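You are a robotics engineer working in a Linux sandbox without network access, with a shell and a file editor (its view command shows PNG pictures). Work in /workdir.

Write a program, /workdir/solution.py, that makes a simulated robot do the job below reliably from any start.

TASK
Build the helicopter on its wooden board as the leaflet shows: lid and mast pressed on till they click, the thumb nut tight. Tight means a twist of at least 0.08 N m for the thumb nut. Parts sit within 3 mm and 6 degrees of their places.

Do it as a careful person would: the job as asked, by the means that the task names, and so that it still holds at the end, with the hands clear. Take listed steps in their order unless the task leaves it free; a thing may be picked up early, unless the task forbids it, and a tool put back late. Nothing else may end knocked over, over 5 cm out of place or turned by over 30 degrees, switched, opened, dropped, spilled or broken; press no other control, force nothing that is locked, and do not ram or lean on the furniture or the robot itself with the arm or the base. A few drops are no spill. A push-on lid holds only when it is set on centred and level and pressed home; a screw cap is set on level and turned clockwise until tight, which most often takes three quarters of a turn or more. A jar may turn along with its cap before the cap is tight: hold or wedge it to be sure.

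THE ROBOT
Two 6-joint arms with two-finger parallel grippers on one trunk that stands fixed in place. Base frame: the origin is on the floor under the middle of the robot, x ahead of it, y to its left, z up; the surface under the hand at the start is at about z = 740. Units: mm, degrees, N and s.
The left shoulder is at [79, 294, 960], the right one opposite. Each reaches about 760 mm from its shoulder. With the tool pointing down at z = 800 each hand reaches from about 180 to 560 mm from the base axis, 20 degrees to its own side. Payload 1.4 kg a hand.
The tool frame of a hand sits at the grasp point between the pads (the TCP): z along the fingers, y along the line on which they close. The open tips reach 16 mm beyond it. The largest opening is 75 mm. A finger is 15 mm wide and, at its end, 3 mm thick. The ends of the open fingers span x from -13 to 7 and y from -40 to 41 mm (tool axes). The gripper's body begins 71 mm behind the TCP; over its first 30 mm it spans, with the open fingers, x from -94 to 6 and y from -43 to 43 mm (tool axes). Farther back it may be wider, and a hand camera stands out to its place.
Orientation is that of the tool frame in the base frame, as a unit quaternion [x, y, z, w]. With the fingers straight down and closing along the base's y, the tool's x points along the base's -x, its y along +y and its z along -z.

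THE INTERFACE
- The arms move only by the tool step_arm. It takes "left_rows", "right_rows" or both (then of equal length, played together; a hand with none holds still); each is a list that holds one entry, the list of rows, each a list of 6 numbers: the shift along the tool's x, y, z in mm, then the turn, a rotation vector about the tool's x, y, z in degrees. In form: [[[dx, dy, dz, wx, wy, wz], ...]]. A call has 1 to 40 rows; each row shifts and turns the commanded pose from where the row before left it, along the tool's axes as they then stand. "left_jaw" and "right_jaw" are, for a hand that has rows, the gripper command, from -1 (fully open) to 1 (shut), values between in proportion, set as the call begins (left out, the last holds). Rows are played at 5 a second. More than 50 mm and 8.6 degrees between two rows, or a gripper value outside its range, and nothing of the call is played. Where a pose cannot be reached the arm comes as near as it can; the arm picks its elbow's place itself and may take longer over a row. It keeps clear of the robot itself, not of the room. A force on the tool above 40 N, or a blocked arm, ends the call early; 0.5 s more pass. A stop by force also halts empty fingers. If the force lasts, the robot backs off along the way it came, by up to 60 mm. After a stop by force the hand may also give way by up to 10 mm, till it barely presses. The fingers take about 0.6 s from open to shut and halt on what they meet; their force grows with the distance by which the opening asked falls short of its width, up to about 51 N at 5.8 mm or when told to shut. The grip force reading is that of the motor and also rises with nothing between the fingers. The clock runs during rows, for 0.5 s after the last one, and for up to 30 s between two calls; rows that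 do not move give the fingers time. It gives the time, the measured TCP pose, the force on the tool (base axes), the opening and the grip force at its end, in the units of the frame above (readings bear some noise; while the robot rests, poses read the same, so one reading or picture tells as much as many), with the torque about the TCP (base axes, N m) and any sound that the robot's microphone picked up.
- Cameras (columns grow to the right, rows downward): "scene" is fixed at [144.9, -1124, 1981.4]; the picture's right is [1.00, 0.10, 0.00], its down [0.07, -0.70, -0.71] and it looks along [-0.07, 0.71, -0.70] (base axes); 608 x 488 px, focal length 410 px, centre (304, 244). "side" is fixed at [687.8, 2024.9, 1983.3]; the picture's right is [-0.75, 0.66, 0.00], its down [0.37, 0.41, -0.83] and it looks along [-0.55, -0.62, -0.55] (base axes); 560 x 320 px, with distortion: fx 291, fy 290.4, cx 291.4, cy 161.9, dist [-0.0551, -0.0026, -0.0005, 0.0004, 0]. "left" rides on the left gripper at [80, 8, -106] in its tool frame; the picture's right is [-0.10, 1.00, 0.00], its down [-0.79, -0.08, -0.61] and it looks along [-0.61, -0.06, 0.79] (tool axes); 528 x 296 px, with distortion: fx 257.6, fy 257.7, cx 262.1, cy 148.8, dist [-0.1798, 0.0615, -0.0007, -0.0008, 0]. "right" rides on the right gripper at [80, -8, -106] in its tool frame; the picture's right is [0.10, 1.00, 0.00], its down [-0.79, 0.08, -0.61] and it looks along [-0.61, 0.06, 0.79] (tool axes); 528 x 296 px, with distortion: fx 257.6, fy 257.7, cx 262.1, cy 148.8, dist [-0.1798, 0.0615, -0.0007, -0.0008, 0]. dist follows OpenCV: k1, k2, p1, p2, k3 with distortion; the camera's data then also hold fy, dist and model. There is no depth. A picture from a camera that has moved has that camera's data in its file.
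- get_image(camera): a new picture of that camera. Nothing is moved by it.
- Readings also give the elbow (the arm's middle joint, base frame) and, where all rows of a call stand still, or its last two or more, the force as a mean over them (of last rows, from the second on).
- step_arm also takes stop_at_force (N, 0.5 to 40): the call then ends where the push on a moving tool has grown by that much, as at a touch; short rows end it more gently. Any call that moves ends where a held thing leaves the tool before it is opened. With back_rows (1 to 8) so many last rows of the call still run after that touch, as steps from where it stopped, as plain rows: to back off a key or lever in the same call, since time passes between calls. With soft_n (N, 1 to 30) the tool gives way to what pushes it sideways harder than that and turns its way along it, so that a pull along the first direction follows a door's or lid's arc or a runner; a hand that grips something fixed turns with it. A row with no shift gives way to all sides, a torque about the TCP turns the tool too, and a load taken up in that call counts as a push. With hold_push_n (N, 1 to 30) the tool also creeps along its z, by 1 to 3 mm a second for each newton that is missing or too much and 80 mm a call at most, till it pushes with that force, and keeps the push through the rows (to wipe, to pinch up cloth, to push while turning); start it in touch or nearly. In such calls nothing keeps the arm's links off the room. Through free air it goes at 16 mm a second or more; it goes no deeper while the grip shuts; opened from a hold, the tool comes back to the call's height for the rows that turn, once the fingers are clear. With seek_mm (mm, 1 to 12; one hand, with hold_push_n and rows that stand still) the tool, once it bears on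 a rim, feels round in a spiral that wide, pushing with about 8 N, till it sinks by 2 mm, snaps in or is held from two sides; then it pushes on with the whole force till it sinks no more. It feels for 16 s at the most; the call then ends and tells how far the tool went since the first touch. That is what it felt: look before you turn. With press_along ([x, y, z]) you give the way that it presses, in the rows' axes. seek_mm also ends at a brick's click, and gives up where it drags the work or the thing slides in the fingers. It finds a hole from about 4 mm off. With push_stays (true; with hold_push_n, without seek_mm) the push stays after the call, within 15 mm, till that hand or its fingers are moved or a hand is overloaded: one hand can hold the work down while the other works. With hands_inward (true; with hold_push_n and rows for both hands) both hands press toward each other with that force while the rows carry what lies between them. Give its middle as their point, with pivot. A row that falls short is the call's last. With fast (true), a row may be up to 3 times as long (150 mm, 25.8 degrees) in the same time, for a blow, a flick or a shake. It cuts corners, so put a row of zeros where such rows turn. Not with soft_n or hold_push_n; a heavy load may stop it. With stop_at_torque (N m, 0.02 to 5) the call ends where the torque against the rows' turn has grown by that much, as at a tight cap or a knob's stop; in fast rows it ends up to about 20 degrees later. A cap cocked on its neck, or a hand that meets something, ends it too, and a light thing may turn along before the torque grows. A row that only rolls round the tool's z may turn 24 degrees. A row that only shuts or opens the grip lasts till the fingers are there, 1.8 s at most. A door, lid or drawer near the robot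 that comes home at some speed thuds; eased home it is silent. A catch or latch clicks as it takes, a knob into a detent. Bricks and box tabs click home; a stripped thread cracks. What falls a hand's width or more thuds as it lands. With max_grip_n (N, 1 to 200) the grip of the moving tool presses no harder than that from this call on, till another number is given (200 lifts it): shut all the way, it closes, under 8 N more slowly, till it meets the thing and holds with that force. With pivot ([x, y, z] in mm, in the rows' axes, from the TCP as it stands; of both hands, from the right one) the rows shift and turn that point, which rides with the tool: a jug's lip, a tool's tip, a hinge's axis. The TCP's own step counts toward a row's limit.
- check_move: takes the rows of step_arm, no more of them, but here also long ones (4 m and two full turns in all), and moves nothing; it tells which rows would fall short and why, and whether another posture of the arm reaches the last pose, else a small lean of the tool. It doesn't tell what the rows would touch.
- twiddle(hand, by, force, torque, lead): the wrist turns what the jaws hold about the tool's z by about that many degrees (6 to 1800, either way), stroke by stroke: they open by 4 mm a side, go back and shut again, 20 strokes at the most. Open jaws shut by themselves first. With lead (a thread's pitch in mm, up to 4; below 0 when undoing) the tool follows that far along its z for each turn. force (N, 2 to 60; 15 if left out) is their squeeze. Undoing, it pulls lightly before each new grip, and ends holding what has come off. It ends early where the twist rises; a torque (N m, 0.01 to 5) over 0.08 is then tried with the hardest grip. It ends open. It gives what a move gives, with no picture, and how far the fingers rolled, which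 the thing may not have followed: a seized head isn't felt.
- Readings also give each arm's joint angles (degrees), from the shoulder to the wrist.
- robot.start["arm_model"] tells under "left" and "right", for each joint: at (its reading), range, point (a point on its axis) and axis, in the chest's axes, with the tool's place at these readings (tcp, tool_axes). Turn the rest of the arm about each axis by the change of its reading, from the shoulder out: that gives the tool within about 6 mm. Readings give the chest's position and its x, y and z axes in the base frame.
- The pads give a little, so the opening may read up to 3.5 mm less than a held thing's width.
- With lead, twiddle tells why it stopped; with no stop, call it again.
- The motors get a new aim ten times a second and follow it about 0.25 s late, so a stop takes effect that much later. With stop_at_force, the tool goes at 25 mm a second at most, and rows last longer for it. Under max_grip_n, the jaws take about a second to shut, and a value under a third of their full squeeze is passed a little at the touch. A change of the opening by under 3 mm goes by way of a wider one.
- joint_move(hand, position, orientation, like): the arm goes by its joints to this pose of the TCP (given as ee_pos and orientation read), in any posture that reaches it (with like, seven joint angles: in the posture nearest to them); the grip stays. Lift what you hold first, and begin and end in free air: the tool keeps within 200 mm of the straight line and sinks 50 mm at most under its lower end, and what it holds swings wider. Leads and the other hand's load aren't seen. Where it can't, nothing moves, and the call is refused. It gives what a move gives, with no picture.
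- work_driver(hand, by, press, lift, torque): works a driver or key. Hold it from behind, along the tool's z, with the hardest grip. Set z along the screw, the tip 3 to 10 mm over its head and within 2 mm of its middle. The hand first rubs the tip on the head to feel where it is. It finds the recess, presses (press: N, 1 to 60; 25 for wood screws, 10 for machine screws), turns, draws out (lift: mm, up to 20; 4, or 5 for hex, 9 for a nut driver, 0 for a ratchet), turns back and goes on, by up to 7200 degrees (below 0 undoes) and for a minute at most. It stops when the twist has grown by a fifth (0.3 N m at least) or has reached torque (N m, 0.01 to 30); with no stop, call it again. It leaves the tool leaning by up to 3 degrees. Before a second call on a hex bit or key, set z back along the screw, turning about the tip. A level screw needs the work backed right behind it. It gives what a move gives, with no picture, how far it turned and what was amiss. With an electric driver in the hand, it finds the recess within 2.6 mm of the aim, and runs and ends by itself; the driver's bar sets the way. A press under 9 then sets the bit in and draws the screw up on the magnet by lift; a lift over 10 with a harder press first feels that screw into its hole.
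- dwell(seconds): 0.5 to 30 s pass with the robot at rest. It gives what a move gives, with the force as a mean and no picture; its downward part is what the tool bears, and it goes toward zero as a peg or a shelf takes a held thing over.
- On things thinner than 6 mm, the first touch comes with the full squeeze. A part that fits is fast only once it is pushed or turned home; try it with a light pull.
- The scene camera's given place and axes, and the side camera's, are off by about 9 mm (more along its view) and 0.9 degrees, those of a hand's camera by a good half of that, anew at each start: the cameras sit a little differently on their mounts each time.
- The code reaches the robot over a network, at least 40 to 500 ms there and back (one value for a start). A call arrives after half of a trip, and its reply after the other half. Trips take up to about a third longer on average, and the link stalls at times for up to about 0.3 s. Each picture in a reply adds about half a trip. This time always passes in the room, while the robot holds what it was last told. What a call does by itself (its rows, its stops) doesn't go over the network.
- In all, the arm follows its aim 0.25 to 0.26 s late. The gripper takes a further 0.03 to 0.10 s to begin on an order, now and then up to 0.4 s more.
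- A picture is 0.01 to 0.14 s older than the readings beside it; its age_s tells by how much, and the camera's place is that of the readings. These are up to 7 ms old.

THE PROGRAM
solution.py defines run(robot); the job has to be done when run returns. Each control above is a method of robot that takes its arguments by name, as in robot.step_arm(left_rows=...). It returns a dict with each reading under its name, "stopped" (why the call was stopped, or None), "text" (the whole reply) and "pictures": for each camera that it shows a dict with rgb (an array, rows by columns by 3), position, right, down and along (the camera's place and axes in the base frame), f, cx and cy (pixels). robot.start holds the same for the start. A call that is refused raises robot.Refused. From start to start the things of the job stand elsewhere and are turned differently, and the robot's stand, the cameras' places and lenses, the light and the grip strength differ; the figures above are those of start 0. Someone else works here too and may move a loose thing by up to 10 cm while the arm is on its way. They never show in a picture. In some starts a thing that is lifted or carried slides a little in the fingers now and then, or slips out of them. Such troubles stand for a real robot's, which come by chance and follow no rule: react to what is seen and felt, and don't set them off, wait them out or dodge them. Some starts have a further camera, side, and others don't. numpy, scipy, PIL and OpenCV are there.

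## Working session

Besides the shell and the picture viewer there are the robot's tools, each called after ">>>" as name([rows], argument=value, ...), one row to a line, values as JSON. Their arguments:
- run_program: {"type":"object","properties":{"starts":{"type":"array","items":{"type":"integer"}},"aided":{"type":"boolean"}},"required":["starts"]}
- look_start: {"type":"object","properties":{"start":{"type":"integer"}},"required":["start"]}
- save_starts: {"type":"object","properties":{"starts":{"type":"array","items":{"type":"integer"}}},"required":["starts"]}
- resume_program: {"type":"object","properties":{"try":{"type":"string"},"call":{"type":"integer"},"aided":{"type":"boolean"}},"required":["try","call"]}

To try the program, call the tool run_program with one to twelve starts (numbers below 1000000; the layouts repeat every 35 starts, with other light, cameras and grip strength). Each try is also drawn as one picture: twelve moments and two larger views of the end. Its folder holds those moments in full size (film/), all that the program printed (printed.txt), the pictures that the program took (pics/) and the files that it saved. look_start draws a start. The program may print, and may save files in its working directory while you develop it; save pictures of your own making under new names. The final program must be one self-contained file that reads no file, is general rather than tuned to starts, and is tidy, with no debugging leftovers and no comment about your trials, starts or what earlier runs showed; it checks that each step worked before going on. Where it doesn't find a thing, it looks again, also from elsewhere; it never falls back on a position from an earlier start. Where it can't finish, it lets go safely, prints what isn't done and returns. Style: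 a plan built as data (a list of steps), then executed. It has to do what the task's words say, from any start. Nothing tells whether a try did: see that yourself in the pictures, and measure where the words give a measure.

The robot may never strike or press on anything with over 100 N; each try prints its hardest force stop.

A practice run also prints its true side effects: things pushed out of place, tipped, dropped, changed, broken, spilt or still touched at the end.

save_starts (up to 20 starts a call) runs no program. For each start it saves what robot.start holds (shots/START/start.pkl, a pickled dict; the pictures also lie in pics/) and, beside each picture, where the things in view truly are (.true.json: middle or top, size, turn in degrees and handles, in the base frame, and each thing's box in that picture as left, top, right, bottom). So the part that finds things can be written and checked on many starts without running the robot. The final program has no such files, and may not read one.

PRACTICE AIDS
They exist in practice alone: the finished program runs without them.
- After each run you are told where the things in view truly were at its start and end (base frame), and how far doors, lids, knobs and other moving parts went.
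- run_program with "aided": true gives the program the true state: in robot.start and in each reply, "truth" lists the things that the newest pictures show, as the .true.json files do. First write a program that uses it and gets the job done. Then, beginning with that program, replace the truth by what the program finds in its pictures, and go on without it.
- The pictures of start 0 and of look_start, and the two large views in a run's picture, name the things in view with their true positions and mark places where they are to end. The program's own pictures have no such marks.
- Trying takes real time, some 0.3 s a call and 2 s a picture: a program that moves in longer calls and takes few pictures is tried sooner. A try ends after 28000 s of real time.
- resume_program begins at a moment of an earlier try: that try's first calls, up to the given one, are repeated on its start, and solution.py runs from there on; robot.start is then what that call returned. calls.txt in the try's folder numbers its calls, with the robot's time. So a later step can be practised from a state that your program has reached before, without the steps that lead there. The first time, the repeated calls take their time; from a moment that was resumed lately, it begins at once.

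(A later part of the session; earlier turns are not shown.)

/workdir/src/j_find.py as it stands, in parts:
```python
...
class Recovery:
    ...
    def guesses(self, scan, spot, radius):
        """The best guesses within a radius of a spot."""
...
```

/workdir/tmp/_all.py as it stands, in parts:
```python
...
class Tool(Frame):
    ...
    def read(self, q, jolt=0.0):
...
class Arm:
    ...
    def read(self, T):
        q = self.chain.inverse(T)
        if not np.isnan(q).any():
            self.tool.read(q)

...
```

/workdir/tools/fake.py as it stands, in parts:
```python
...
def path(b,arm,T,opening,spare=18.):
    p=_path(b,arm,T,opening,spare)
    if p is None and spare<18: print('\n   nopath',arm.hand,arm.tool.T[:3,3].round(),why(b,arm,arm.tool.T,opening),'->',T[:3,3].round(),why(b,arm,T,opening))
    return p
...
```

```bash
cd /workdir && ls && wc -l src/*.py && python tools/names.py; cat tools/build.py
```

```text
old
pics
runs
shots
solution.py
src
start0
tmp
tools
   104 src/a_geom.py
   151 src/b_shape.py
   188 src/c_vision.py
   212 src/d_parts.py
    88 src/e_kin.py
   182 src/f_world.py
   200 src/g_arm.py
   202 src/h_bench.py
   290 src/i_route.py
   334 src/j_find.py
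   503 src/k_skills.py
    59 src/l_main.py
  2513 total
long lines 0
"""build.py            -> clean solution.py
   build.py dev [LAST=n] [RESUME=path] [TRUTH=1] [extra.py]"""
import sys,glob
src=''.join(open(f).read() for f in sorted(glob.glob('/workdir/src/*.py'))).rstrip()+'\n'
if sys.argv[1:]:
    o=dict(LAST='99',RESUME='',TRUTH='0',CAP='1700'); o.update(a.split('=') for a in sys.argv[2:] if '=' in a)
    src+=f"\n\nLAST={o['LAST']}; RESUME={o['RESUME']!r}; TRUTH={o['TRUTH']}; CAP={o['CAP']}\n"+open('/workdir/tools/hook.py').read()
    for f in sys.argv[2:]:
        if f.endswith('.py'): src+='\n\n'+open(f).read()
open('/workdir/solution.py','w').write(src)
compile(src,'solution.py','exec'); print(len(src.splitlines()),'lines')
```

```bash
cd /workdir && diff -r old/src_024 src | grep -v '^Only' | head -400
```

```text
diff -r old/src_024/d_parts.py src/d_parts.py
208c208,209
<         found.append((Kind(kind.shape.moved(rest), [(FALLS[name].colour, upper.mean(0)[None]), (FALLS[name].colour, upper)], 360, toppled=True), rest))
---
>         marks, ends = [(FALLS[name].colour, upper.mean(0)[None]), (FALLS[name].colour, upper)], [flat(0, 0, 0, 180)] * (FALLS[name].colour == "pale")
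>         found.append((Kind(kind.shape.moved(rest), marks, 360, lookalikes=ends, toppled=True), rest))
diff -r old/src_024/i_route.py src/i_route.py
5d4
< SHALLOWER = 2.5  # how much higher a toppled part is gripped
42c41
<                 closing, up = kind.grasps[:, :3, 1], thing.T[2, :3]
---
>                 closing, up, shallower = kind.grasps[:, :3, 1], thing.T[2, :3], np.where(kind.width[:, None] > 40, 9.5, 2.5)
44c43
<                 self.grasps[:, :3, 3] += SHALLOWER * (up - closing * (closing @ up)[:, None])
---
>                 self.grasps[:, :3, 3] += shallower * (up - closing * (closing @ up)[:, None])
244a244
>         thing.match *= not thing.toppled
diff -r old/src_024/j_find.py src/j_find.py
25c25
<                             dark=(saturation < 0.45) & (value < 0.5))
---
>                             dark=(saturation < 0.45) & (value < 0.5) | (value < 0.22))
179,180c179,180
< # and whether it leans on something.
< Guess = collections.namedtuple("Guess", "match kind T rest leans", defaults=(False,))
---
> # whether it leans on something, and how many of its edge points show.
> Guess = collections.namedtuple("Guess", "match kind T rest leans seen", defaults=(False, 0))
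199,200c199,201
<         """Whether a kind of thing at a pose would reach into no other thing by more than a depth."""
<         return all(t.shape.distance(apply(inv(t.T) @ T, kind.shape.skin), 1) > -depth for t in self.others())
---
>         """Whether a kind of thing at a pose would reach neither into the table nor into another thing by more than a depth."""
>         return (apply(T, kind.shape.corners)[:, 2].min() > TABLE - depth - 1
>                 and all(t.shape.distance(apply(inv(t.T) @ T, kind.shape.skin), 1) > -depth for t in self.others()))
204c205
<         found = []
---
>         found, slant = [], 0.2 if self.thing.known or self.thing.shape.radius < 55 else 3.0
209c210
<                 found.append(Guess(scan.verify(kind, T @ other, 0.2)[1].match, kind, T @ other, rest))
---
>                 found.append(Guess(scan.verify(kind, T @ other, slant)[1].match, kind, T @ other, rest))
213,214c214,215
<         """A guess with the lesser of its matches in two pictures, when it is fitted to both."""
<         T, doubt, matches = guess.T, self.LEANING if guess.leans else self.LEVEL, []
---
>         """A guess fitted to two pictures. The lesser of its matches counts most."""
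>         T, doubt, fits = guess.T, self.LEANING if guess.leans else self.LEVEL, []
216,220c217,226
<             fit = Fit(scan.view, guess.kind.shape, T, doubt, scan.screens)
<             T, doubt = fit.T, np.linalg.inv(np.linalg.inv(doubt) + fit.info) + self.BETWEEN_PICTURES
<             matches.append(fit.match * (fit.seen >= 20))
<         match = (2 * min(matches[1:]) + max(matches[1:])) / 3 * (min(matches[1:]) > MATCHED and self.free(guess.kind, T, 4))
<         return guess._replace(match=match, T=T if guess.leans else flat(*T[:2, 3], guess.T[2, 3], yaw_of(T)))
---
>             fits.append(Fit(scan.view, guess.kind.shape, T, doubt, scan.screens))
>             T, doubt = fits[-1].T, np.linalg.inv(np.linalg.inv(doubt) + fits[-1].info) + self.BETWEEN_PICTURES
>         worse, better = sorted(fit.match * (fit.seen >= 20) for fit in fits[1:])
>         return guess._replace(match=(2 * worse + better) / 3 * (worse > MATCHED and self.free(guess.kind, T, 4)),
>                               T=T if guess.leans else flat(*T[:2, 3], guess.T[2, 3], yaw_of(T)), seen=fits[1].seen + fits[2].seen)
> 
>     def merit(self, guess):
>         """Among guesses that match alike, it favours the upright, the level, and those that account for more edges."""
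>         upright = 0.15 if self.thing.known else 0.045
>         return guess.match + upright * guess.rest[2, 2] - 0.07 * guess.leans + 0.1 * np.log1p(guess.seen)
229,231c235,236
<             guesses += [guess._replace(leans=True) for guess in guesses if guess.rest[2, 2] < 0.9]
<             upright = 0.15 if self.thing.known and not self.thing.toppled else 0.03
<             best = max((self.weigh(guess, first, second) for guess in guesses), key=lambda g: g.match + upright * g.rest[2, 2] - 0.07 * g.leans)
---
>             guesses += [guess._replace(leans=True) for guess in guesses if guess.rest[2, 2] < 0.9 or not self.thing.known]
>             best = max((self.weigh(guess, first, second) for guess in guesses), key=self.merit)
260,261c265,266
<     """Looks for a thing until it is found."""
<     recovery = Recovery(bench, thing)
---
>     """Looks for a thing until it is found. How a toppled one lies is judged afresh."""
>     recovery, thing.known = Recovery(bench, thing), thing.known and not thing.toppled
diff -r old/src_024/k_skills.py src/k_skills.py
49,50c49
<         if giver:
<             look_at_load(bench, giver)
---
>         vouched = giver and look_at_load(bench, giver) and thing.setbacks
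52c51
<         if found is False or norm(thing.T[:3, 3] - planned[:3, 3]) > 25:
---
>         if found is False and not vouched or norm(thing.T[:3, 3] - planned[:3, 3]) > 25:
293c292,293
<         return norm(miss[:3]) < 2.6 * limit and norm(miss[3:5]) < 4 * limit and (abs(miss[5]) < 4 * limit or self.base.name != "mast")
---
>         turned = self.base.name == "mast" and abs(miss[5]) > min(2.4 + 0.8 * thing.fittings, 5)
>         return norm(miss[:3]) < 2.6 * limit and norm(miss[3:5]) < 4 * limit and not turned
480c480
<     """Goes on with the part that is under way, or else with the nearest of those that have given the least trouble."""
---
>     """Goes on with the part that is under way. Else, of those that have given the least trouble, it takes a stray one or the nearest."""
482,483c482,483
<     thing = min((t for t in bench.named(step.part) if not t.built),
<                 key=lambda t: (not (bench.holding(t) or t.guided), t.setbacks, not t.known, norm((t.T - base.T @ step.at)[:3, 3])))
---
>     thing = min((t for t in bench.named(step.part) if not t.built), key=lambda t: (
>         not (bench.holding(t) or t.guided), t.setbacks, t.known and not t.toppled, norm((t.T - base.T @ step.at)[:3, 3])))
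486,487c486,487
<     except Trouble:
<         thing.setbacks += 1
---
>     except Trouble as trouble:
>         thing.setbacks += not isinstance(trouble, Slip)
```

```bash
cd /workdir && sed -n 172,334p src/j_find.py; sed -n 190,212p src/d_parts.py
```

```text
    for x, y, _ in spots:
        arm = face(bench, np.array([x, y, TABLE]))
        if arm:
            yield arm, np.array([x, y])


# A guess at where a part lies: how well it matches, its posture's kind, the pose of that, the part's pose in it,
# whether it leans on something, and how many of its edge points show.
Guess = collections.namedtuple("Guess", "match kind T rest leans seen", defaults=(False, 0))


class Recovery:
    """The search for a thing that has been moved or has fallen. What one picture suggests is checked from another side."""
    LEVEL, LEANING, BETWEEN_PICTURES = (np.diag(s) ** 2 for s in ((3, 3, 1, 1, 1, 3), (8, 8, 8, 8, 8, 8), (1.5, 1.5, 1.5, 0.5, 0.5, 0.5)))

    def __init__(self, bench, thing):
        self.bench, self.thing, self.checked = bench, thing, []

    def others(self):
        return [t for t in self.bench.resting(self.thing, self.bench.leaflet) if self.thing not in t.bases() and (t.built or t.match > HINTED)]

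    def scan(self, arm):
        bench, arm.view.T = self.bench, arm.camera.T
        screens = [(t.shape, t.T, 1.0) for t in self.others() if t is not bench.board]
        return Scan(arm.view, bench.robot_screens(arm, arm.tool.T, arm.opening) + screens, bench.board.T if bench.board in self.others() else None)

    def free(self, kind, T, depth):
        """Whether a kind of thing at a pose would reach neither into the table nor into another thing by more than a depth."""
        return (apply(T, kind.shape.corners)[:, 2].min() > TABLE - depth - 1
                and all(t.shape.distance(apply(inv(t.T) @ T, kind.shape.skin), 1) > -depth for t in self.others()))

    def guesses(self, scan, spot, radius):
        """The best guesses within a radius of a spot."""
        found, slant = [], 0.2 if self.thing.known or self.thing.shape.radius < 55 else 3.0
        for kind, rest in postures(self.thing.name, appearance(self.bench, self.thing.name)):
            proposals = itertools.islice(scan.proposals(kind, spot + np.array([[-radius], [radius]])), 40)
            free = itertools.islice((T for T in proposals if self.free(kind, T, 9)), 4)
            for T, other in itertools.product(free, (np.eye(4), *kind.lookalikes)):
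                found.append(Guess(scan.verify(kind, T @ other, slant)[1].match, kind, T @ other, rest))
        return sorted((guess for guess in found if guess.match > MATCHED), key=lambda guess: -guess.match)

    def weigh(self, guess, first, second):
        """A guess fitted to two pictures. The lesser of its matches counts most."""
        T, doubt, fits = guess.T, self.LEANING if guess.leans else self.LEVEL, []
        for scan in (second, first, second):
            fits.append(Fit(scan.view, guess.kind.shape, T, doubt, scan.screens))
            T, doubt = fits[-1].T, np.linalg.inv(np.linalg.inv(doubt) + fits[-1].info) + self.BETWEEN_PICTURES
        worse, better = sorted(fit.match * (fit.seen >= 20) for fit in fits[1:])
        return guess._replace(match=(2 * worse + better) / 3 * (worse > MATCHED and self.free(guess.kind, T, 4)),
                              T=T if guess.leans else flat(*T[:2, 3], guess.T[2, 3], yaw_of(T)), seen=fits[1].seen + fits[2].seen)

    def merit(self, guess):
        """Among guesses that match alike, it favours the upright, the level, and those that account for more edges."""
        upright = 0.15 if self.thing.known else 0.045
        return guess.match + upright * guess.rest[2, 2] - 0.07 * guess.leans + 0.1 * np.log1p(guess.seen)

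    def check(self, first, guesses, spot):
        """Looks at a spot from another side, and takes the guess there that suits both pictures best, if it suits them well."""
        arm = face(self.bench, np.r_[spot, TABLE], np.r_[spot, TABLE] - first.view.T[:3, 3], (225, 275, 340, 400))
        if arm:
            self.bench.look(arm)
            second = self.scan(arm)
            guesses = [guess for guess in guesses if norm(guess.T[:2, 3] - spot) < 40][:6] + self.guesses(second, spot, 40)[:6]
            guesses += [guess._replace(leans=True) for guess in guesses if guess.rest[2, 2] < 0.9 or not self.thing.known]
            best = max((self.weigh(guess, first, second) for guess in guesses), key=self.merit)
            if best.match > CONFIRMED + 0.07 * best.leans:
                self.adopt(best)
                self.bench.fit(arm, self.thing)

    def adopt(self, guess):
        """Takes a guess for the thing's pose. Of two ends that are alike, the one toward the robot counts as its top."""
        thing, rest, T = self.thing, guess.rest, guess.T @ guess.rest
        if rest[2, 2] > 0.9:
            rest = max(thing.kind.twins(rest), key=lambda twin: (T @ twin)[:3, 0] @ thing.T[:3, 0])
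        elif FALLS[thing.name].reversible and T[:2, 2] @ (T[:2, 3] - (0, np.clip(T[1, 3], -300, 300))) > 0:
            rest = rest @ pose(2 * thing.shape.middle[2] * UP, turn((180, 0, 0)))
        thing.lies_at(guess.T @ rest, 3, 4)
        thing.loosen(np.full(6, 3.0 * guess.leans), pose(thing.shape.middle))
        thing.fallen = rest if rest[2, 2] > -0.9 else postures(thing.name, thing.kind)[1][1]
        thing.relays, thing.oriented = 0, thing.name != "mast"

    def search(self, arm, spot):
        """Searches the arm's last picture round a spot. It checks two places at most, and no place more than twice in all."""
        first = self.scan(arm)
        guesses, earlier = self.guesses(first, spot, 150), len(self.checked)
        for guess in guesses:
            near = [norm(guess.T[:2, 3] - place) < 30 for place in self.checked]
            if self.thing.match < MATCHED and len(near) < earlier + 2 and sum(near) < 2 and not any(near[earlier:]):
                self.checked.append(guess.T[:2, 3])
                self.check(first, guesses, guess.T[:2, 3])


def find(bench, thing):
    """Looks for a thing until it is found. How a toppled one lies is judged afresh."""
    recovery, thing.known = Recovery(bench, thing), thing.known and not thing.toppled
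    for arm, spot in lookouts(bench, thing):
        bench.look(arm)
        if thing.match < HINTED:
            thing.match = 0.0
            recovery.search(arm, spot)
        if thing.match > MATCHED:
            return
    raise Missing(f"the {thing.name} is nowhere to be seen")


def orient(bench, mast):
    """Finds how the mast's square socket is turned, which shows only from low down."""
    socket = apply(mast.T, (0, 0, 8))
    for arm in sorted(bench.arms, key=lambda arm: -arm.outward * socket[1]):
        if not arm.load and bench.watch(arm, socket, [mast], np.zeros(3), [], (150, 185, 225, 275, 340), (8, 14, 20, 26)):
            if not bench.look(arm, mast)[0]:
                mast.match = 0.0
                raise Trouble("the mast is not where it was")
            arm.view.T, screens = arm.camera.T, bench.screens(arm, mast, arm.tool.T, arm.opening)
            poses = [mast.T @ flat(0, 0, 0, yaw) for yaw in range(-45, 45, 9)]
            fits = [Fit(arm.view, MAST_FOOT, T, np.diag([0.5, 0.5, 0.5, 0.3, 0.3, 4]) ** 2, screens, T) for T in poses]
            mast.rename(flat(0, 0, 0, yaw_of(inv(mast.T) @ max(fits, key=lambda fit: fit.match).T)))
            break
    mast.oriented = True


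# Where a left tool stands to look over its half of the table: x, y, z, heading, and lean away from the shoulder.
OUTLOOKS = [(340, 130, 960, -25, 0), (430, 80, 940, -25, 12), (215, 130, 935, -60, -10), (440, 300, 960, 0, 8),
            (225, 300, 940, 0, -16), (370, 470, 955, 15, 3), (190, 460, 940, 55, -12)]


def outlook(arm, x, y, z, heading, lean):
    return pose((x, y * arm.outward, z), turn((0, 0, heading * arm.outward)) @ turn((0, -lean, 0)) @ DOWN)


def survey(bench, _step):
    """Looks over the table with both hands' cameras, and finds all things."""
    places, yaws = table_grid(8, np.array([[450, -400], [880, 300]])), range(-14, 15, 2)
    sheet_scores = np.zeros((len(yaws), len(places)))
    for arm in bench.arms:
        bench.park(arm)
        bench.learn_mount(arm)
    for arm in bench.arms:
        for number, place in enumerate(OUTLOOKS):
            opening = WIDEST if number < 2 else 0
            path = bench.path(arm, outlook(arm, *place), opening)
            if path:
                bench.follow(arm, path, opening)
                if opening:
                    bench.learn_mount(arm)
                scan = discover(bench, arm)
                if scan.view.T[0, 2] > 0.4:
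                    sheet_scores += [scan.sheet_scores(places, yaw) for yaw in yaws]
        bench.park(arm)
    yaw, place = np.unravel_index(sheet_scores.argmax(), sheet_scores.shape)
    bench.leaflet.lies_at(flat(*places[place], yaws[yaw]), 0, 0)
    for thing in bench.things:
        if thing.kind.marks and thing.match < HINTED:
            for arm, _ in lookouts(bench, thing):
                discover(bench, arm)
                if thing.match > HINTED:
                    break
    if not bench.board.known:
        raise Trouble("the board is not found")
    bench.note_spread()
    return True


# How a part may topple: its colour, the turns that lay it down, and whether both its ends are alike.
Fall = collections.namedtuple("Fall", "colour turns reversible", defaults=(False,))
SIDES, OVER = [(90, 0, 0), (0, 90, 0)], [(180, 0, 0)]
FALLS = {"fuselage": Fall("pale", SIDES + OVER), "lid": Fall("pale", SIDES + OVER), "cell": Fall("green", SIDES, True),
         "leg": Fall("dark", [(90, 0, 0), (-90, 0, 0), (0, -45, 0)]), "mast": Fall("dark", [(0, 103.4, 0), (0, 40, 0)]),
         "spacer": Fall("yellow", SIDES[:1], True), "nut": Fall("pale", SIDES[:1], True)}


@functools.lru_cache(None)
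def postures(name, kind):
    """The ways in which a part may lie among other things: each as a kind of its own, and the part's pose in that kind's frame."""
    upright = copy.copy(kind)
    upright.marks = [mark for mark in kind.marks if mark[0] != "pale"]
    found, core = [(upright, np.eye(4))] * kind.stands, kind.shape.solids[0]
    for R in map(turn, FALLS[name].turns if name in FALLS else []):
        rest = pose((*-(R @ core.middle)[:2], -(kind.shape.corners @ R[2]).min()), R)
        points, middle = apply(rest, core.points), apply(rest, [core.middle])
        upper = (points[points[:, 2] >= middle[0, 2]] + points[:, 2].max() * UP) / 2
        marks, ends = [(FALLS[name].colour, upper.mean(0)[None]), (FALLS[name].colour, upper)], [flat(0, 0, 0, 180)] * (FALLS[name].colour == "pale")
        found.append((Kind(kind.shape.moved(rest), marks, 360, lookalikes=ends, toppled=True), rest))
    return found
```

```bash
cd /workdir && cat tmp/t101.py; cat tools/hook.py; cat src/l_main.py
```

```text
import sys; sys.path.insert(0,'/workdir/tools')
from moment import *
import dev
def both(run,name,calls,spot,r=60,show=5):
    S=[]
    for c in calls:
        b,arm,e=moment(run,c); c0=[x for x in b.named(name) if not x.built]; t=min(c0,key=lambda x:(x.known,norm(x.T[:2,3]-spot))); t.known=False; t.match=0
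        R=Recovery(b,t); sc=R.scan(arm); S.append((sc,R.guesses(sc,np.array(spot,float),r)))
        print(run[-3:],e['call'],[f"{g.match:.2f} up{g.rest[2,2]:.1f}/{g.rest[2,1]:.0f} {g.T[:3,3].round()} {yaw_of(g.T):.0f}" for g in S[-1][1][:4]])
    G=S[0][1][:6]+S[1][1][:6]; G+=[g._replace(leans=True) for g in G]
    W=sorted((R.weigh(g,S[0][0],S[1][0]) for g in G),key=lambda g:-R.merit(g)); seen=set()
    for g in W:
        k=f"up{g.rest[2,2]:.1f}/{g.rest[2,1]:.0f}{'L'*g.leans} {g.T[:3,3].round()} yaw {yaw_of(g.T):.0f} t{tilt_of(g.T):.0f}"
        if g.match and k not in seen and len(seen)<show: print(f"   {g.match:.2f} {R.merit(g):.2f} n{g.seen}",k); seen.add(k)
    return S,R
if __name__=='__main__':
    S,R=both('025_start145','leg',(229,231),(440,30),120)
    sc=S[0][0]
    for kind,rest in postures('leg',KINDS['leg'])[:2]:
        for T in itertools.islice(sc.proposals(kind,np.array([[330,-100],[560,150.]])),6):
            out=[]
            for sl in (.2,3,6):
                f=Fit(sc.view,kind.shape,T,np.diag([2,2,1,1+sl,1+sl,3.])**2+np.outer(*2*[np.r_[kind.shape.middle-(inv(T)@sc.view.T)[:3,3],0,0,0]])*(.015+.015*sl)**2,sc.screens); out.append(f'{f.match:.2f}/{sc.verify(kind,T,sl)[1].match:.2f}')
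            print(rest[2,1].round(),T[:3,3].round(),round(yaw_of(T)),R.free(kind,T,9),out)
    both('025_start148','fuselage',(52,54),(229,-88)); both('025_start143','fuselage',(52,54),(499,127))
# ================= development hook =================
import pickle, os, time
_NAMES={'fuselage':'fuselage','flight cell':'cell','landing leg':'leg','red rotor':'red rotor','blue rotor':'blue rotor','mast spacer':'spacer','solar panel':'panel','fuselage lid':'lid','rotor mast':'mast','thumb nut':'nut','leg holder':'holder','build board':'board'}
class _D: said=[]; done=[]; calls=0; pics=0; truth=[]; f=None; bench=None; clock=0; start=None
def tilt_of(T): return np.degrees(np.arccos(np.clip(T[2, 2], -1, 1)))
def _log(**k):
    pickle.dump(dict(k,call=_D.calls,clock=_D.clock),_D.f); _D.f.flush()
class _Robot:
    def __init__(s,r,start): s.r=r; s.start=start; s.Refused=r.Refused
    def __getattr__(s,n):
        def call(**k):
            if _D.calls-_D.calls0>CAP: raise SystemExit('cap')
            out=getattr(s.r,n)(**k); _D.calls+=1
            if 'truth' in out: _D.truth=out['truth']
            _D.clock=out.get('clock',_D.clock)
            if n=='get_image': _D.pics+=1; _log(t='image',n=_D.pics,hand=k['camera'],truth=out.get('truth'),p={a:b for a,b in out['pictures'][k['camera']].items() if a!='rgb'})
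            else: _log(t='call',name=n,k=k,r={a:b for a,b in out.items() if a not in('pictures','truth')},aims={a.hand:a.command for a in _D.bench.arms} if _D.bench else None)
            return out
        return call
def _snap(b): return dict(things=[(t.name,t.T,t in b.placed(),t.built) for t in b.things],arms=[(a.tool.T,a.camera.T,a.opening,a.q,a.tool.errors.copy()) for a in b.arms])
_Fit=Fit
class Fit(_Fit):
    def __init__(s,view,shape,expected,doubt,*a,**k):
        _Fit.__init__(s,view,shape,expected,doubt,*a,**k); s.exp=expected; s.sigma=np.sqrt(np.abs(np.diag(doubt))); _D.fit=s
_fit=Bench.fit
def _fit2(b,arm,thing,*a,**k):
    out=_fit(b,arm,thing,*a,**k); f=_D.fit
    if f.seen: _log(t='fit',hand=arm.hand,i=b.things.index(thing),name=thing.name,ok=out,match=f.match,seen=f.seen,surprise=getattr(f,'surprise',0),step=gap(f.exp,f.T),sigma=f.sigma,rel=inv(arm.view.T)@f.T,n=arm.shot)
    return out
Bench.fit=_fit2
_picture=Arm.picture
def _picture2(a):
    v=_picture(a); a.shot=_D.pics; return v
Arm.picture=_picture2
_study=Bench.study
def _study2(b,arm,*w):
    out=_study(b,arm,*w); _log(t='look',hand=arm.hand,n=arm.shot,wanted=[b.things.index(t) for t in w],out=out,**_snap(b)); return out
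Bench.study=_study2
def _true(t):
    n=_NAMES.get(t['name']); T=flat(*t['centre'][:2],TABLE,t['yaw'])
    return n,T@{'leg':flat(-43.5,0,0),'board':flat(0,0,0,90),'holder':flat(0,-3.7,0,-90)}.get(n,np.eye(4))
def _save(b,k):
    fr=b.room.frames
    pickle.dump(dict(P=b.room.P,frames=[(fr.index(f.parent) if f.parent is not b.room else -1,f.local,{n:getattr(f,n) for n in('errors','q','known','built','match','oriented','relays','guided','fittings','setbacks','fallen') if hasattr(f,n)}) for f in fr],
        arms=[((a.command,a.lead),a.opening,b.things.index(a.load) if a.load else None,a.hold and tuple(a.hold._replace(arm=None))) for a in b.arms],foot=b.spread,sounds=dict(b.sounds),calls=_D.calls,step=k,clock=_D.clock,
        start={n:v for n,v in _D.start.items() if n!='truth'},extra={n:v for n,v in vars(b).items() if n.startswith('memo')}),open(f'state{k}.pkl','wb'))
def _restore(b,s):
    fr=b.room.frames; b.room.P=s['P']; b.spread=s['foot']; b.sounds.update(s.get('sounds',{'snap':2})); vars(b).update(s['extra'])
    for f,(p,local,d) in zip(fr,s['frames']): f.parent=fr[p] if p>=0 else b.room; f.local=local; vars(f).update(d)
    for a,(aim,o,l,w) in zip(b.arms,s['arms']): (a.command,a.lead),a.opening,a.load,a.hold=aim,o,None if l is None else b.things[l],None if l is None else Hold(*w)._replace(arm=a)
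_next_move=next_move
def next_move(b,thing,*a):
    t=time.process_time(); hold,place,after=_next_move(b,thing,*a)
    if hold is None: _log(t='note',text=f"drag {thing.name} from {thing.T[:2,3].round()}"); return hold,place,after
    _log(t='note',text=f"plan {thing.name} {hold.arm.hand} cost {hold.cost:.1f} drop {hold.drop} tilt {180-tilt_of(thing.T@hold.grasp):.0f} pad {apply(hold.grasp,PAD).round()} relay {None if place is None else place[:3,3].round()} cpu {time.process_time()-t:.0f}")
    return hold,place,after
_print=print
def print(*a):
    _log(t='note',text=' '.join(map(str,a))); _D.said.append(' '.join(map(str,a)))
_miss=Fitting.miss
def _miss2(s):
    m=_miss(s)
    if getattr(s,'_last',None)!=(_D.calls): _log(t='miss',m=m); s._last=_D.calls
    return m
Fitting.miss=_miss2
_slook=Screwing.look
def _slook2(s):
    h=_slook(s); _log(t='nut',h=h,lean=s.lean,span=np.ptp(s.headings),hand=s.arm.hand); return h
Screwing.look=_slook2
_carry_out=carry_out; _survey=survey; _run=run
def carry_out(b,action,step):
    k=([i for i,x in enumerate(ASSEMBLY) if x is step]+[15])[0]
    if action is _survey: return _carry_out(b,survey,step)
    if action is lay_out: return bool(RESUME) or _carry_out(b,action,step)
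    if k<_D.first: return True
    _save(b,k)
    if k>=LAST: return False
    ok=_carry_out(b,action,step); print(k,step.part,'ok' if ok else 'FAILED',f't={_D.clock:.0f} pics={_D.pics} cpu={time.process_time():.0f}'); _D.done.append(k if ok else -k)
    return ok
def survey(b,step):
    _D.bench=b
    if _D.state: _restore(b,_D.state)
    else:
        _survey(b,step); print('surveyed',_D.calls,f'cpu {time.process_time():.0f}',*[f'{t.name[:4]} {t.match:.2f}' for t in b.things if t.kind.marks]); _log(t='survey',**_snap(b))
    return True
_accept=accept
def accept(b,arm,name,T,fit):
    _accept(b,arm,name,T,fit); _log(t='accept',name=name,T=T,match=fit.match,n=arm.shot)
_weigh=Recovery.weigh
def _weigh2(s,g,a,c):
    w=_weigh(s,g,a,c); _log(t='weigh',name=s.thing.name,single=g.match,match=w.match,T=w.T,up=w.rest[2,2],leans=w.leans); return w
Recovery.weigh=_weigh2
_adopt=Recovery.adopt
def _adopt2(s,g):
    _adopt(s,g); print(f"Found: {s.thing.name} {g.match:.2f} up {g.rest[2,2]:.1f} {'leans' if g.leans else ''} at {g.T[:3,3].round()}")
Recovery.adopt=_adopt2
def run(robot):
    _D.f=open('log.pkl','wb'); _D.state=pickle.load(open(RESUME,'rb')) if RESUME else None
    _D.first=_D.state['step'] if RESUME else 0; _D.calls0=_D.calls=_D.state['calls'] if RESUME else 0
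    _D.start=_D.state['start'] if RESUME else robot.start; _D.truth=robot.start.get('truth',[])
    pickle.dump({'start':{n:v for n,v in _D.start.items() if n!='truth'}},open('start.pkl','wb'))
    try: _run(_Robot(robot,_D.start))
    except SystemExit: print('CAP reached')
    _print(f"last step {_D.done[-1:]} calls {_D.calls} pics {_D.pics} t {_D.clock:.0f} cpu {time.process_time():.0f} troubles {sum('Trouble' in s for s in _D.said)} held {sum('held up' in s for s in _D.said)} {dict(_D.bench.sounds)} | {_D.said[-1]}")
# ---------------------------------------------------------------- the plan

# A part goes to the pose `at` in the frame of its base. It first touches `depth` mm above that, and may slide the last `drop` mm.
# Held up on a rim, it is felt in within `seek` mm. It is pressed on till `clicks` catches hold in all.
Step = collections.namedtuple("Step", "part base at depth drop seek clicks", defaults=(None, None, 0, 0, 0, 0))

ASSEMBLY = [
    Step("fuselage", "board", flat(0, 0, CRADLE_FLOOR, 90), 8, seek=3),
    *(Step("cell", "fuselage", flat(x, 0, 4), 40, 20, seek=3) for x in (11.8, -11.8)),
    Step("lid", "fuselage", flat(0, 0, 38), 15, clicks=1),
    *(Step("leg", "lid", flat(0, 0, 0, yaw) @ flat(PEG_RADIUS, 0, -60), 12, 6, seek=3) for yaw in (-45, -135, 45, 135)),
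    Step("mast", "lid", flat(0, 0, 22, -90), 14, clicks=2),
    Step("red rotor", "mast", flat(0, 0, 32, -75), 92, 30),
    Step("spacer", "mast", flat(0, 0, 48), 76, 30),
    Step("blue rotor", "mast", flat(0, 0, 64, 35), 60, 30),
    Step("spacer", "mast", flat(0, 0, 80), 44, 25),
    Step("panel", "mast", flat(0, 0, 96), 28, 12),
    Step("nut", "mast", flat(0, 0, 120), 4),
]
PLAN = [
    (survey, Step("kit")),
    *((lay_out, step) for step in (ASSEMBLY[8], *ASSEMBLY[-4:])),
    *((attach, step) for step in ASSEMBLY),
    (tighten, Step("nut", "mast", flat(0, 0, 112.6), clicks=2)),
]


def carry_out(bench, action, step):
    troubles = 0
    for _ in range(24):
        try:
            if action(bench, step):
                return True
        except (Trouble, ValueError) as trouble:
            print(f"Trouble: {trouble}.")
            troubles += 3 if isinstance(trouble, Missing) else 1
            if troubles > 6:
                break
    return False


def clear_hands(bench):
    for arm in bench.arms:
        try:
            withdraw(bench, arm)
        except Trouble as trouble:
            print(f"Trouble: {trouble}.")


def run(robot):
    bench = Bench(robot)
    for number, (action, step) in enumerate(PLAN):
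        if not carry_out(bench, action, step):
            clear_hands(bench)
            if action is not lay_out:
                print("Not done:", ", ".join(f"{action.__name__} the {step.part}" for action, step in PLAN[number:]))
                return
    clear_hands(bench)
    print("The helicopter is built." if bench.latched() >= step.clicks else "Not done: the lid or the mast has not clicked home.")
```

```bash
cd /workdir && export OMP_NUM_THREADS=1 OPENBLAS_NUM_THREADS=1; ls tools tmp/*.py | tr '\n' ' '; echo; sed -n 1,175p src/j_find.py
```

```text
tmp/_all.py tmp/c84.py tmp/c84b.py tmp/cam.py tmp/col.py tmp/cov.py tmp/cu.py tmp/dbg.py tmp/dbg2.py tmp/det.py tmp/drysum.py tmp/e1.py tmp/e2.py tmp/e22.py tmp/e23.py tmp/e24.py tmp/e3.py tmp/e4.py tmp/e5.py tmp/e6.py tmp/exp1.py tmp/exp2.py tmp/explore.py tmp/expshow.py tmp/fing.py tmp/fing2.py tmp/fit2.py tmp/holder.py tmp/jr.py tmp/jr2.py tmp/jr3.py tmp/k.py tmp/kc.py tmp/ko.py tmp/ko2.py tmp/ko3.py tmp/ko4.py tmp/leaf.py tmp/legfit.py tmp/legmiss.py tmp/legroll.py tmp/legs.py tmp/legtrue.py tmp/legtrue2.py tmp/m1.py tmp/map.py tmp/marks.py tmp/mem.py tmp/mem2.py tmp/mem3.py tmp/nutexp.py tmp/reach.py tmp/rep_holder.py tmp/shapes.py tmp/sl2.py tmp/slides.py tmp/sv.py tmp/sweep.py tmp/t1.py tmp/t100.py tmp/t101.py tmp/t119.py tmp/t119b.py tmp/t12.py tmp/t2.py tmp/t24.py tmp/t82.py tmp/t82b.py tmp/t90.py tmp/t91.py tmp/t92.py tmp/t93.py tmp/t94.py tmp/t95.py tmp/t96.py tmp/t97.py tmp/t98.py tmp/t99.py tmp/tc.py tmp/th.py tmp/top.py tmp/tw.py tmp/v1.py tmp/x124.py tmp/x_seek.py tmp/xdrop.py tmp/xdrop2.py  tools: base.py build.py dev.py dry.sh ed.py fake.py hook.py lay.py log.py mklay.py moment.py mont.py names.py notes.py picks.py replay.py shapefit.py state.py sur.py trace.py yaws.py 
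# ---------------------------------------------------------------- finding things

HUES = {"red": (-10, 10), "orange": (6, 23), "wood": (22, 40), "yellow": (35, 60), "green": (110, 150), "blue": (205, 235)}
SEARCHED = np.array([[150.0, -700.0], [850.0, 700.0]])
CLUTTER = (Shape([], [box(1000, 1600, 0, 125, 660)], skin=50.0), pose(TABLE * UP))  # where things not yet found may stand
HINTED, CONFIRMED, FOUND, SURE = 0.36, 0.39, 0.49, 0.58  # how well a shape matches a picture


def table_grid(stride, area=SEARCHED):
    return np.mgrid[area[0, 0]:area[1, 0]:stride, area[0, 1]:area[1, 1]:stride, TABLE:TABLE + 1].reshape(3, -1).T


class Scan:
    """A picture, made ready for a search for things that rest on the table, or on the board if its pose is given."""

    def __init__(self, view, screens, board=None):
        self.view, self.screens, self.board, self.open = view, [], board, np.ones(view.rgb.shape[:2], bool)
        low, high = view.rgb.min(2), view.rgb.max(2)
        white = np.median(view.rgb[(low > 0.8 * high) & (high >= np.percentile(high, 55)) | (high == high.max())], axis=0)
        hue, saturation, value = cv2.split(cv2.cvtColor((view.rgb / white).astype(np.float32), cv2.COLOR_RGB2HSV))
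        self.colours = {name: (np.abs(wrap(hue - (a + b) / 2)) < (b - a) / 2) & (saturation > 0.28) & (value > 0.22)
                        for name, (a, b) in HUES.items()}
        busy, pale = cv2.GaussianBlur(view.edge_map(0).max(0), (0, 0), 7) > 0.025, (saturation < 0.2) & (value > 0.42)
        self.colours.update(pale=pale, light=pale & busy & (value > 0.6), dim=(saturation < 0.3) & busy & (value < 0.9),
                            dark=(saturation < 0.45) & (value < 0.5) | (value < 0.22))
        self.cover(screens)

    def cover(self, screens):
        """Leaves out what lies behind the screens."""
        view = self.view
        pixels = np.mgrid[1:view.size[1]:3, 1:view.size[0]:3][::-1].transpose(1, 2, 0)
        hidden = view.hidden(view.on_plane(pixels, TABLE + 2), screens).reshape(pixels.shape[:2]).astype(np.uint8)
        self.open &= cv2.resize(cv2.dilate(hidden, np.ones((3, 3))), tuple(view.size), interpolation=cv2.INTER_NEAREST) == 0
        self.screens += screens

    def pixels(self, P):
        """The columns and rows of points, and which of them show."""
        uv = self.view.project(P)
        u, v = np.moveaxis(np.clip(uv + 0.5, 0, self.view.size - 1).astype(np.int32), -1, 0)
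        return u, v, self.view.inside(uv) & self.open[v, u]

    def colour_share(self, marks, places, R):
        """For a thing at each of the places, the least share of any of its marks that has the right colour."""
        shares = [np.ones(len(places))]
        for colour, points in marks:
            u, v, shown = self.pixels(places[:, None] + points @ R.T)
            shares.append(np.where(shown, self.colours[colour][v, u], 0.55).mean(1))
        return np.min(shares, axis=0)

    def edge_strength(self, kind, places, R, reach):
        """For a thing at each of the places, how clear the edges on its top are, and which of them show."""
        P, tangent = kind.shape.P[kind.probes] @ R.T, kind.shape.tangent[kind.probes] @ R.T
        u, v, shown = self.pixels(places[:, None] + P)
        middles = places[:, None] + P.mean(0)
        C, run = apply(inv(self.view.T), middles), tangent @ self.view.T[:3, :3]
        run = run[:, :2] - run[:, 2:] * C[..., :2] / C[..., 2:]
        layer = np.round(np.arctan2(run[..., 0], -run[..., 1]) * 8 / np.pi).astype(int) % 8
        return self.view.edge_map(reach)[layer, v, u], shown

    def proposals(self, kind, area):
        """The few poses within an area at which the picture looks most like a kind of thing."""
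        radius = np.linalg.norm(kind.shape.corners[:, :2], axis=1).max()
        stride, reach = (2.0, 0) if radius < 15 else (3.0, 1) if radius < 70 else (5.0, 2)
        grid = table_grid(stride, area)
        if self.board is not None:
            grid[:, 2] += BOARD_TOP * (np.abs(apply(inv(self.board), grid)[:, :2]).max(1) < 110)
        shown = (places[self.view.inside(self.view.project(places))] for places in portions(grid))
        likely = np.vstack([places[self.colour_share(kind.marks[:1], places, np.eye(3)) > 0.7] for places in shown])
        yaws, rows = np.linspace(0, kind.period, int(np.radians(kind.period) * radius / stride / 1.4) + 1, endpoint=False), []
        for yaw, places in itertools.product(yaws, portions(likely)):
            R = turn((0, 0, yaw))
            share = self.colour_share(kind.marks[1:], places, R)
            strength, shown = self.edge_strength(kind, places[share > 0.58], R, reach)
            scores = np.where(shown, strength, 0.1).mean(1) + 0.1 * share[share > 0.58]
            rows.append(np.c_[scores, places[share > 0.58], np.full(len(scores), yaw)])
        rows = np.vstack(rows)
        while len(rows):
            _, x, y, z, yaw = rows[rows[:, 0].argmax()]
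            yield flat(x, y, z, yaw)
            alike = np.abs(wrap(rows[:, 4] - yaw, kind.period or 360)) < 30
            rows = rows[~alike | (np.hypot(rows[:, 1] - x, rows[:, 2] - y) > 15)]

    def verify(self, kind, T, slant):
        """Fits a proposal, given how far the camera may be slanted."""
        sight = np.r_[kind.shape.middle - (inv(T) @ self.view.T)[:3, 3], 0, 0, 0]
        doubt = np.diag([2.0, 2.0, 1.0, 1 + slant, 1 + slant, 3.0]) ** 2 + np.outer(sight, sight) * (0.015 + 0.015 * slant) ** 2
        fit = Fit(self.view, kind.shape, T, doubt, self.screens)
        place, R = fit.T[None, :3, 3], fit.T[:3, :3]
        if self.edge_strength(kind, place, R, 0)[1].mean() < kind.showing or self.colour_share(kind.marks, place, R) < 0.6 or fit.seen < 20:
            fit.match = 0.0
        return T, fit

    def finds(self, kind, slant):
        """The proposals with their fits, the best first. Each is tried against the turned pose that looks almost the same."""
        tried = [max((self.verify(kind, T @ other, slant) for other in (np.eye(4), *kind.lookalikes)), key=lambda pair: pair[1].match)
                 for T in itertools.islice(self.proposals(kind, SEARCHED), 4)]
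        return sorted((pair for pair in tried if pair[1].match > HINTED), key=lambda pair: -pair[1].match)

    def sheet_scores(self, places, yaw):
        """How much brighter than its surroundings the leaflet's rim would be at each of the places."""
        light, sides = cv2.GaussianBlur(np.log(self.view.rgb.min(2) + 20), (0, 0), 1), []
        for inset in (6, -8):
            rim = [(210 - inset) * side * Y + height * SHEET_UP for side in (1, -1) for height in range(15, 200, 30)]
            rim += [y * Y + inset * SHEET_UP for y in range(-195, 196, 30)]
            u, v, shown = self.pixels(places[:, None] + apply(flat(0, 0, 2, yaw), rim))
            sides.append(np.where(shown, light[v, u], np.nan))
        return np.nan_to_num(np.clip(sides[0] - sides[1], -0.15, 0.15)).mean(1)


def overlap(shape, T, thing):
    """Whether a shape at a pose would be where a thing is."""
    D = inv(T) @ thing.T
    return min(shape.distance(apply(D, [thing.shape.middle]), 10), thing.shape.distance(apply(inv(D), [shape.middle]), 10)) < 6


def accept(bench, arm, name, T, fit):
    """Takes a find for one of the things of that name, unless it contradicts better ones."""
    ousted = [t for t in bench.resting(bench.leaflet) if overlap(KINDS[name].shape, T, t)]
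    peers = [t for t in bench.unsure(name) if t.match < fit.match]
    if not peers or any(t.built or t.match >= fit.match for t in ousted):
        return
    thing = min(peers, key=lambda t: (t not in ousted, t.match, not t.known or norm(t.T[:3, 3] - T[:3, 3]) > 130, t.known))
    for other in ousted:
        other.known, other.match = False, 0.0
    thing.lies_at(T, 60, 10)
    thing.take_in(arm.camera, fit)
    thing.oriented = name != "mast"


def appearance(bench, name):
    pegs = tuple(round(t.local[1, 3], 1) for t in bench.things if t.parent is bench.holder)
    return rack(pegs) if name == "holder" else KINDS[name]


def discover(bench, arm):
    """Takes a picture, and searches it for the things whose places are not sure."""
    bench.look(arm)
    view, names = arm.view, [name for name, kind in KINDS.items() if kind.marks and bench.unsure(name)]
    scan = Scan(view, bench.robot_screens(arm, arm.tool.T, arm.opening))
    covered = [t for t in bench.things if t is bench.leaflet or t.parent is bench.holder]
    for name in names:
        view.T = arm.camera.T
        sure = [t for t in bench.resting(*covered) if t.built or t.match >= SURE]
        scan.cover([(t.shape, t.T, 1.0) for t in sure])
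        covered += sure
        slant = np.sqrt(np.diag(arm.camera.doubt(bench.room))[3:].min())
        for T, fit in scan.finds(appearance(bench, name), slant):
            if fit.match >= FOUND:
                accept(bench, arm, name, T, fit)
            else:
                bench.hints[name].append((fit.match, *T[:3, 3]))
    view.T = arm.camera.T
    return scan


def face(bench, spot, across=None, distances=(275, 340, 400, 470)):
    """Takes an empty hand to look at a spot from above, and the other one out of the way. Tells which arm it is, if any."""
    for arm in sorted(bench.arms, key=lambda arm: -arm.outward * spot[1]):
        if not bench.other(arm).load:
            bench.park(bench.other(arm))
        if not arm.load and bench.watch(arm, spot, [], arm.view.T[:3, 2] if across is None else across, [CLUTTER], distances, (34, 48, 62)):
            return arm
    return None


def lookouts(bench, thing):
    """Faces one spot after another: where a thing was last, where pictures have hinted at it, and then all over the table."""
    spots = [apply(thing.T, thing.shape.middle)] * (2 if thing.T[2, 3] else 0)
    spots += [np.array(hint[1:]) for hint in sorted(bench.hints.pop(thing.name, []))[:-4:-1]]
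    middle = (spots + [SEARCHED.mean(0)])[0][:2]
    spots += sorted(table_grid(220, SEARCHED + [[70, 150], [0, 0]]), key=lambda spot: norm(spot[:2] - middle))
    for x, y, _ in spots:
        arm = face(bench, np.array([x, y, TABLE]))
        if arm:
            yield arm, np.array([x, y])
```

```bash
cd /workdir && export OMP_NUM_THREADS=1 OPENBLAS_NUM_THREADS=1; python - <<'E'
import sys; sys.path.insert(0,'tools')
import re
p='src/j_find.py'; s=open(p).read()
s=s.replace("0.1 * np.log1p(guess.seen)","0.14 * np.log1p(guess.seen)")
s=s.replace("< 40][:6] + self.guesses(second, spot, 40)[:6]","< 40][:8] + self.guesses(second, spot, 40)[:8]")
open(p,'w').write(s)
E
awk 'length>150{print FILENAME": "FNR": "length}' src/*.py; python tools/names.py
(timeout 400 python tools/fake.py 14 > tmp/dry14.txt 2>&1 &) ; timeout 300 python tmp/t99.py 2>&1 | tail -30; sleep 5; tail -5 tmp/dry14.txt
```

```text
long lines 0
Traceback (most recent call last):
  File "/workdir/tmp/t99.py", line 5, in <module>
    names=sys.argv[1].split(',')
          ~~~~~~~~^^^
IndexError: list index out of range
```

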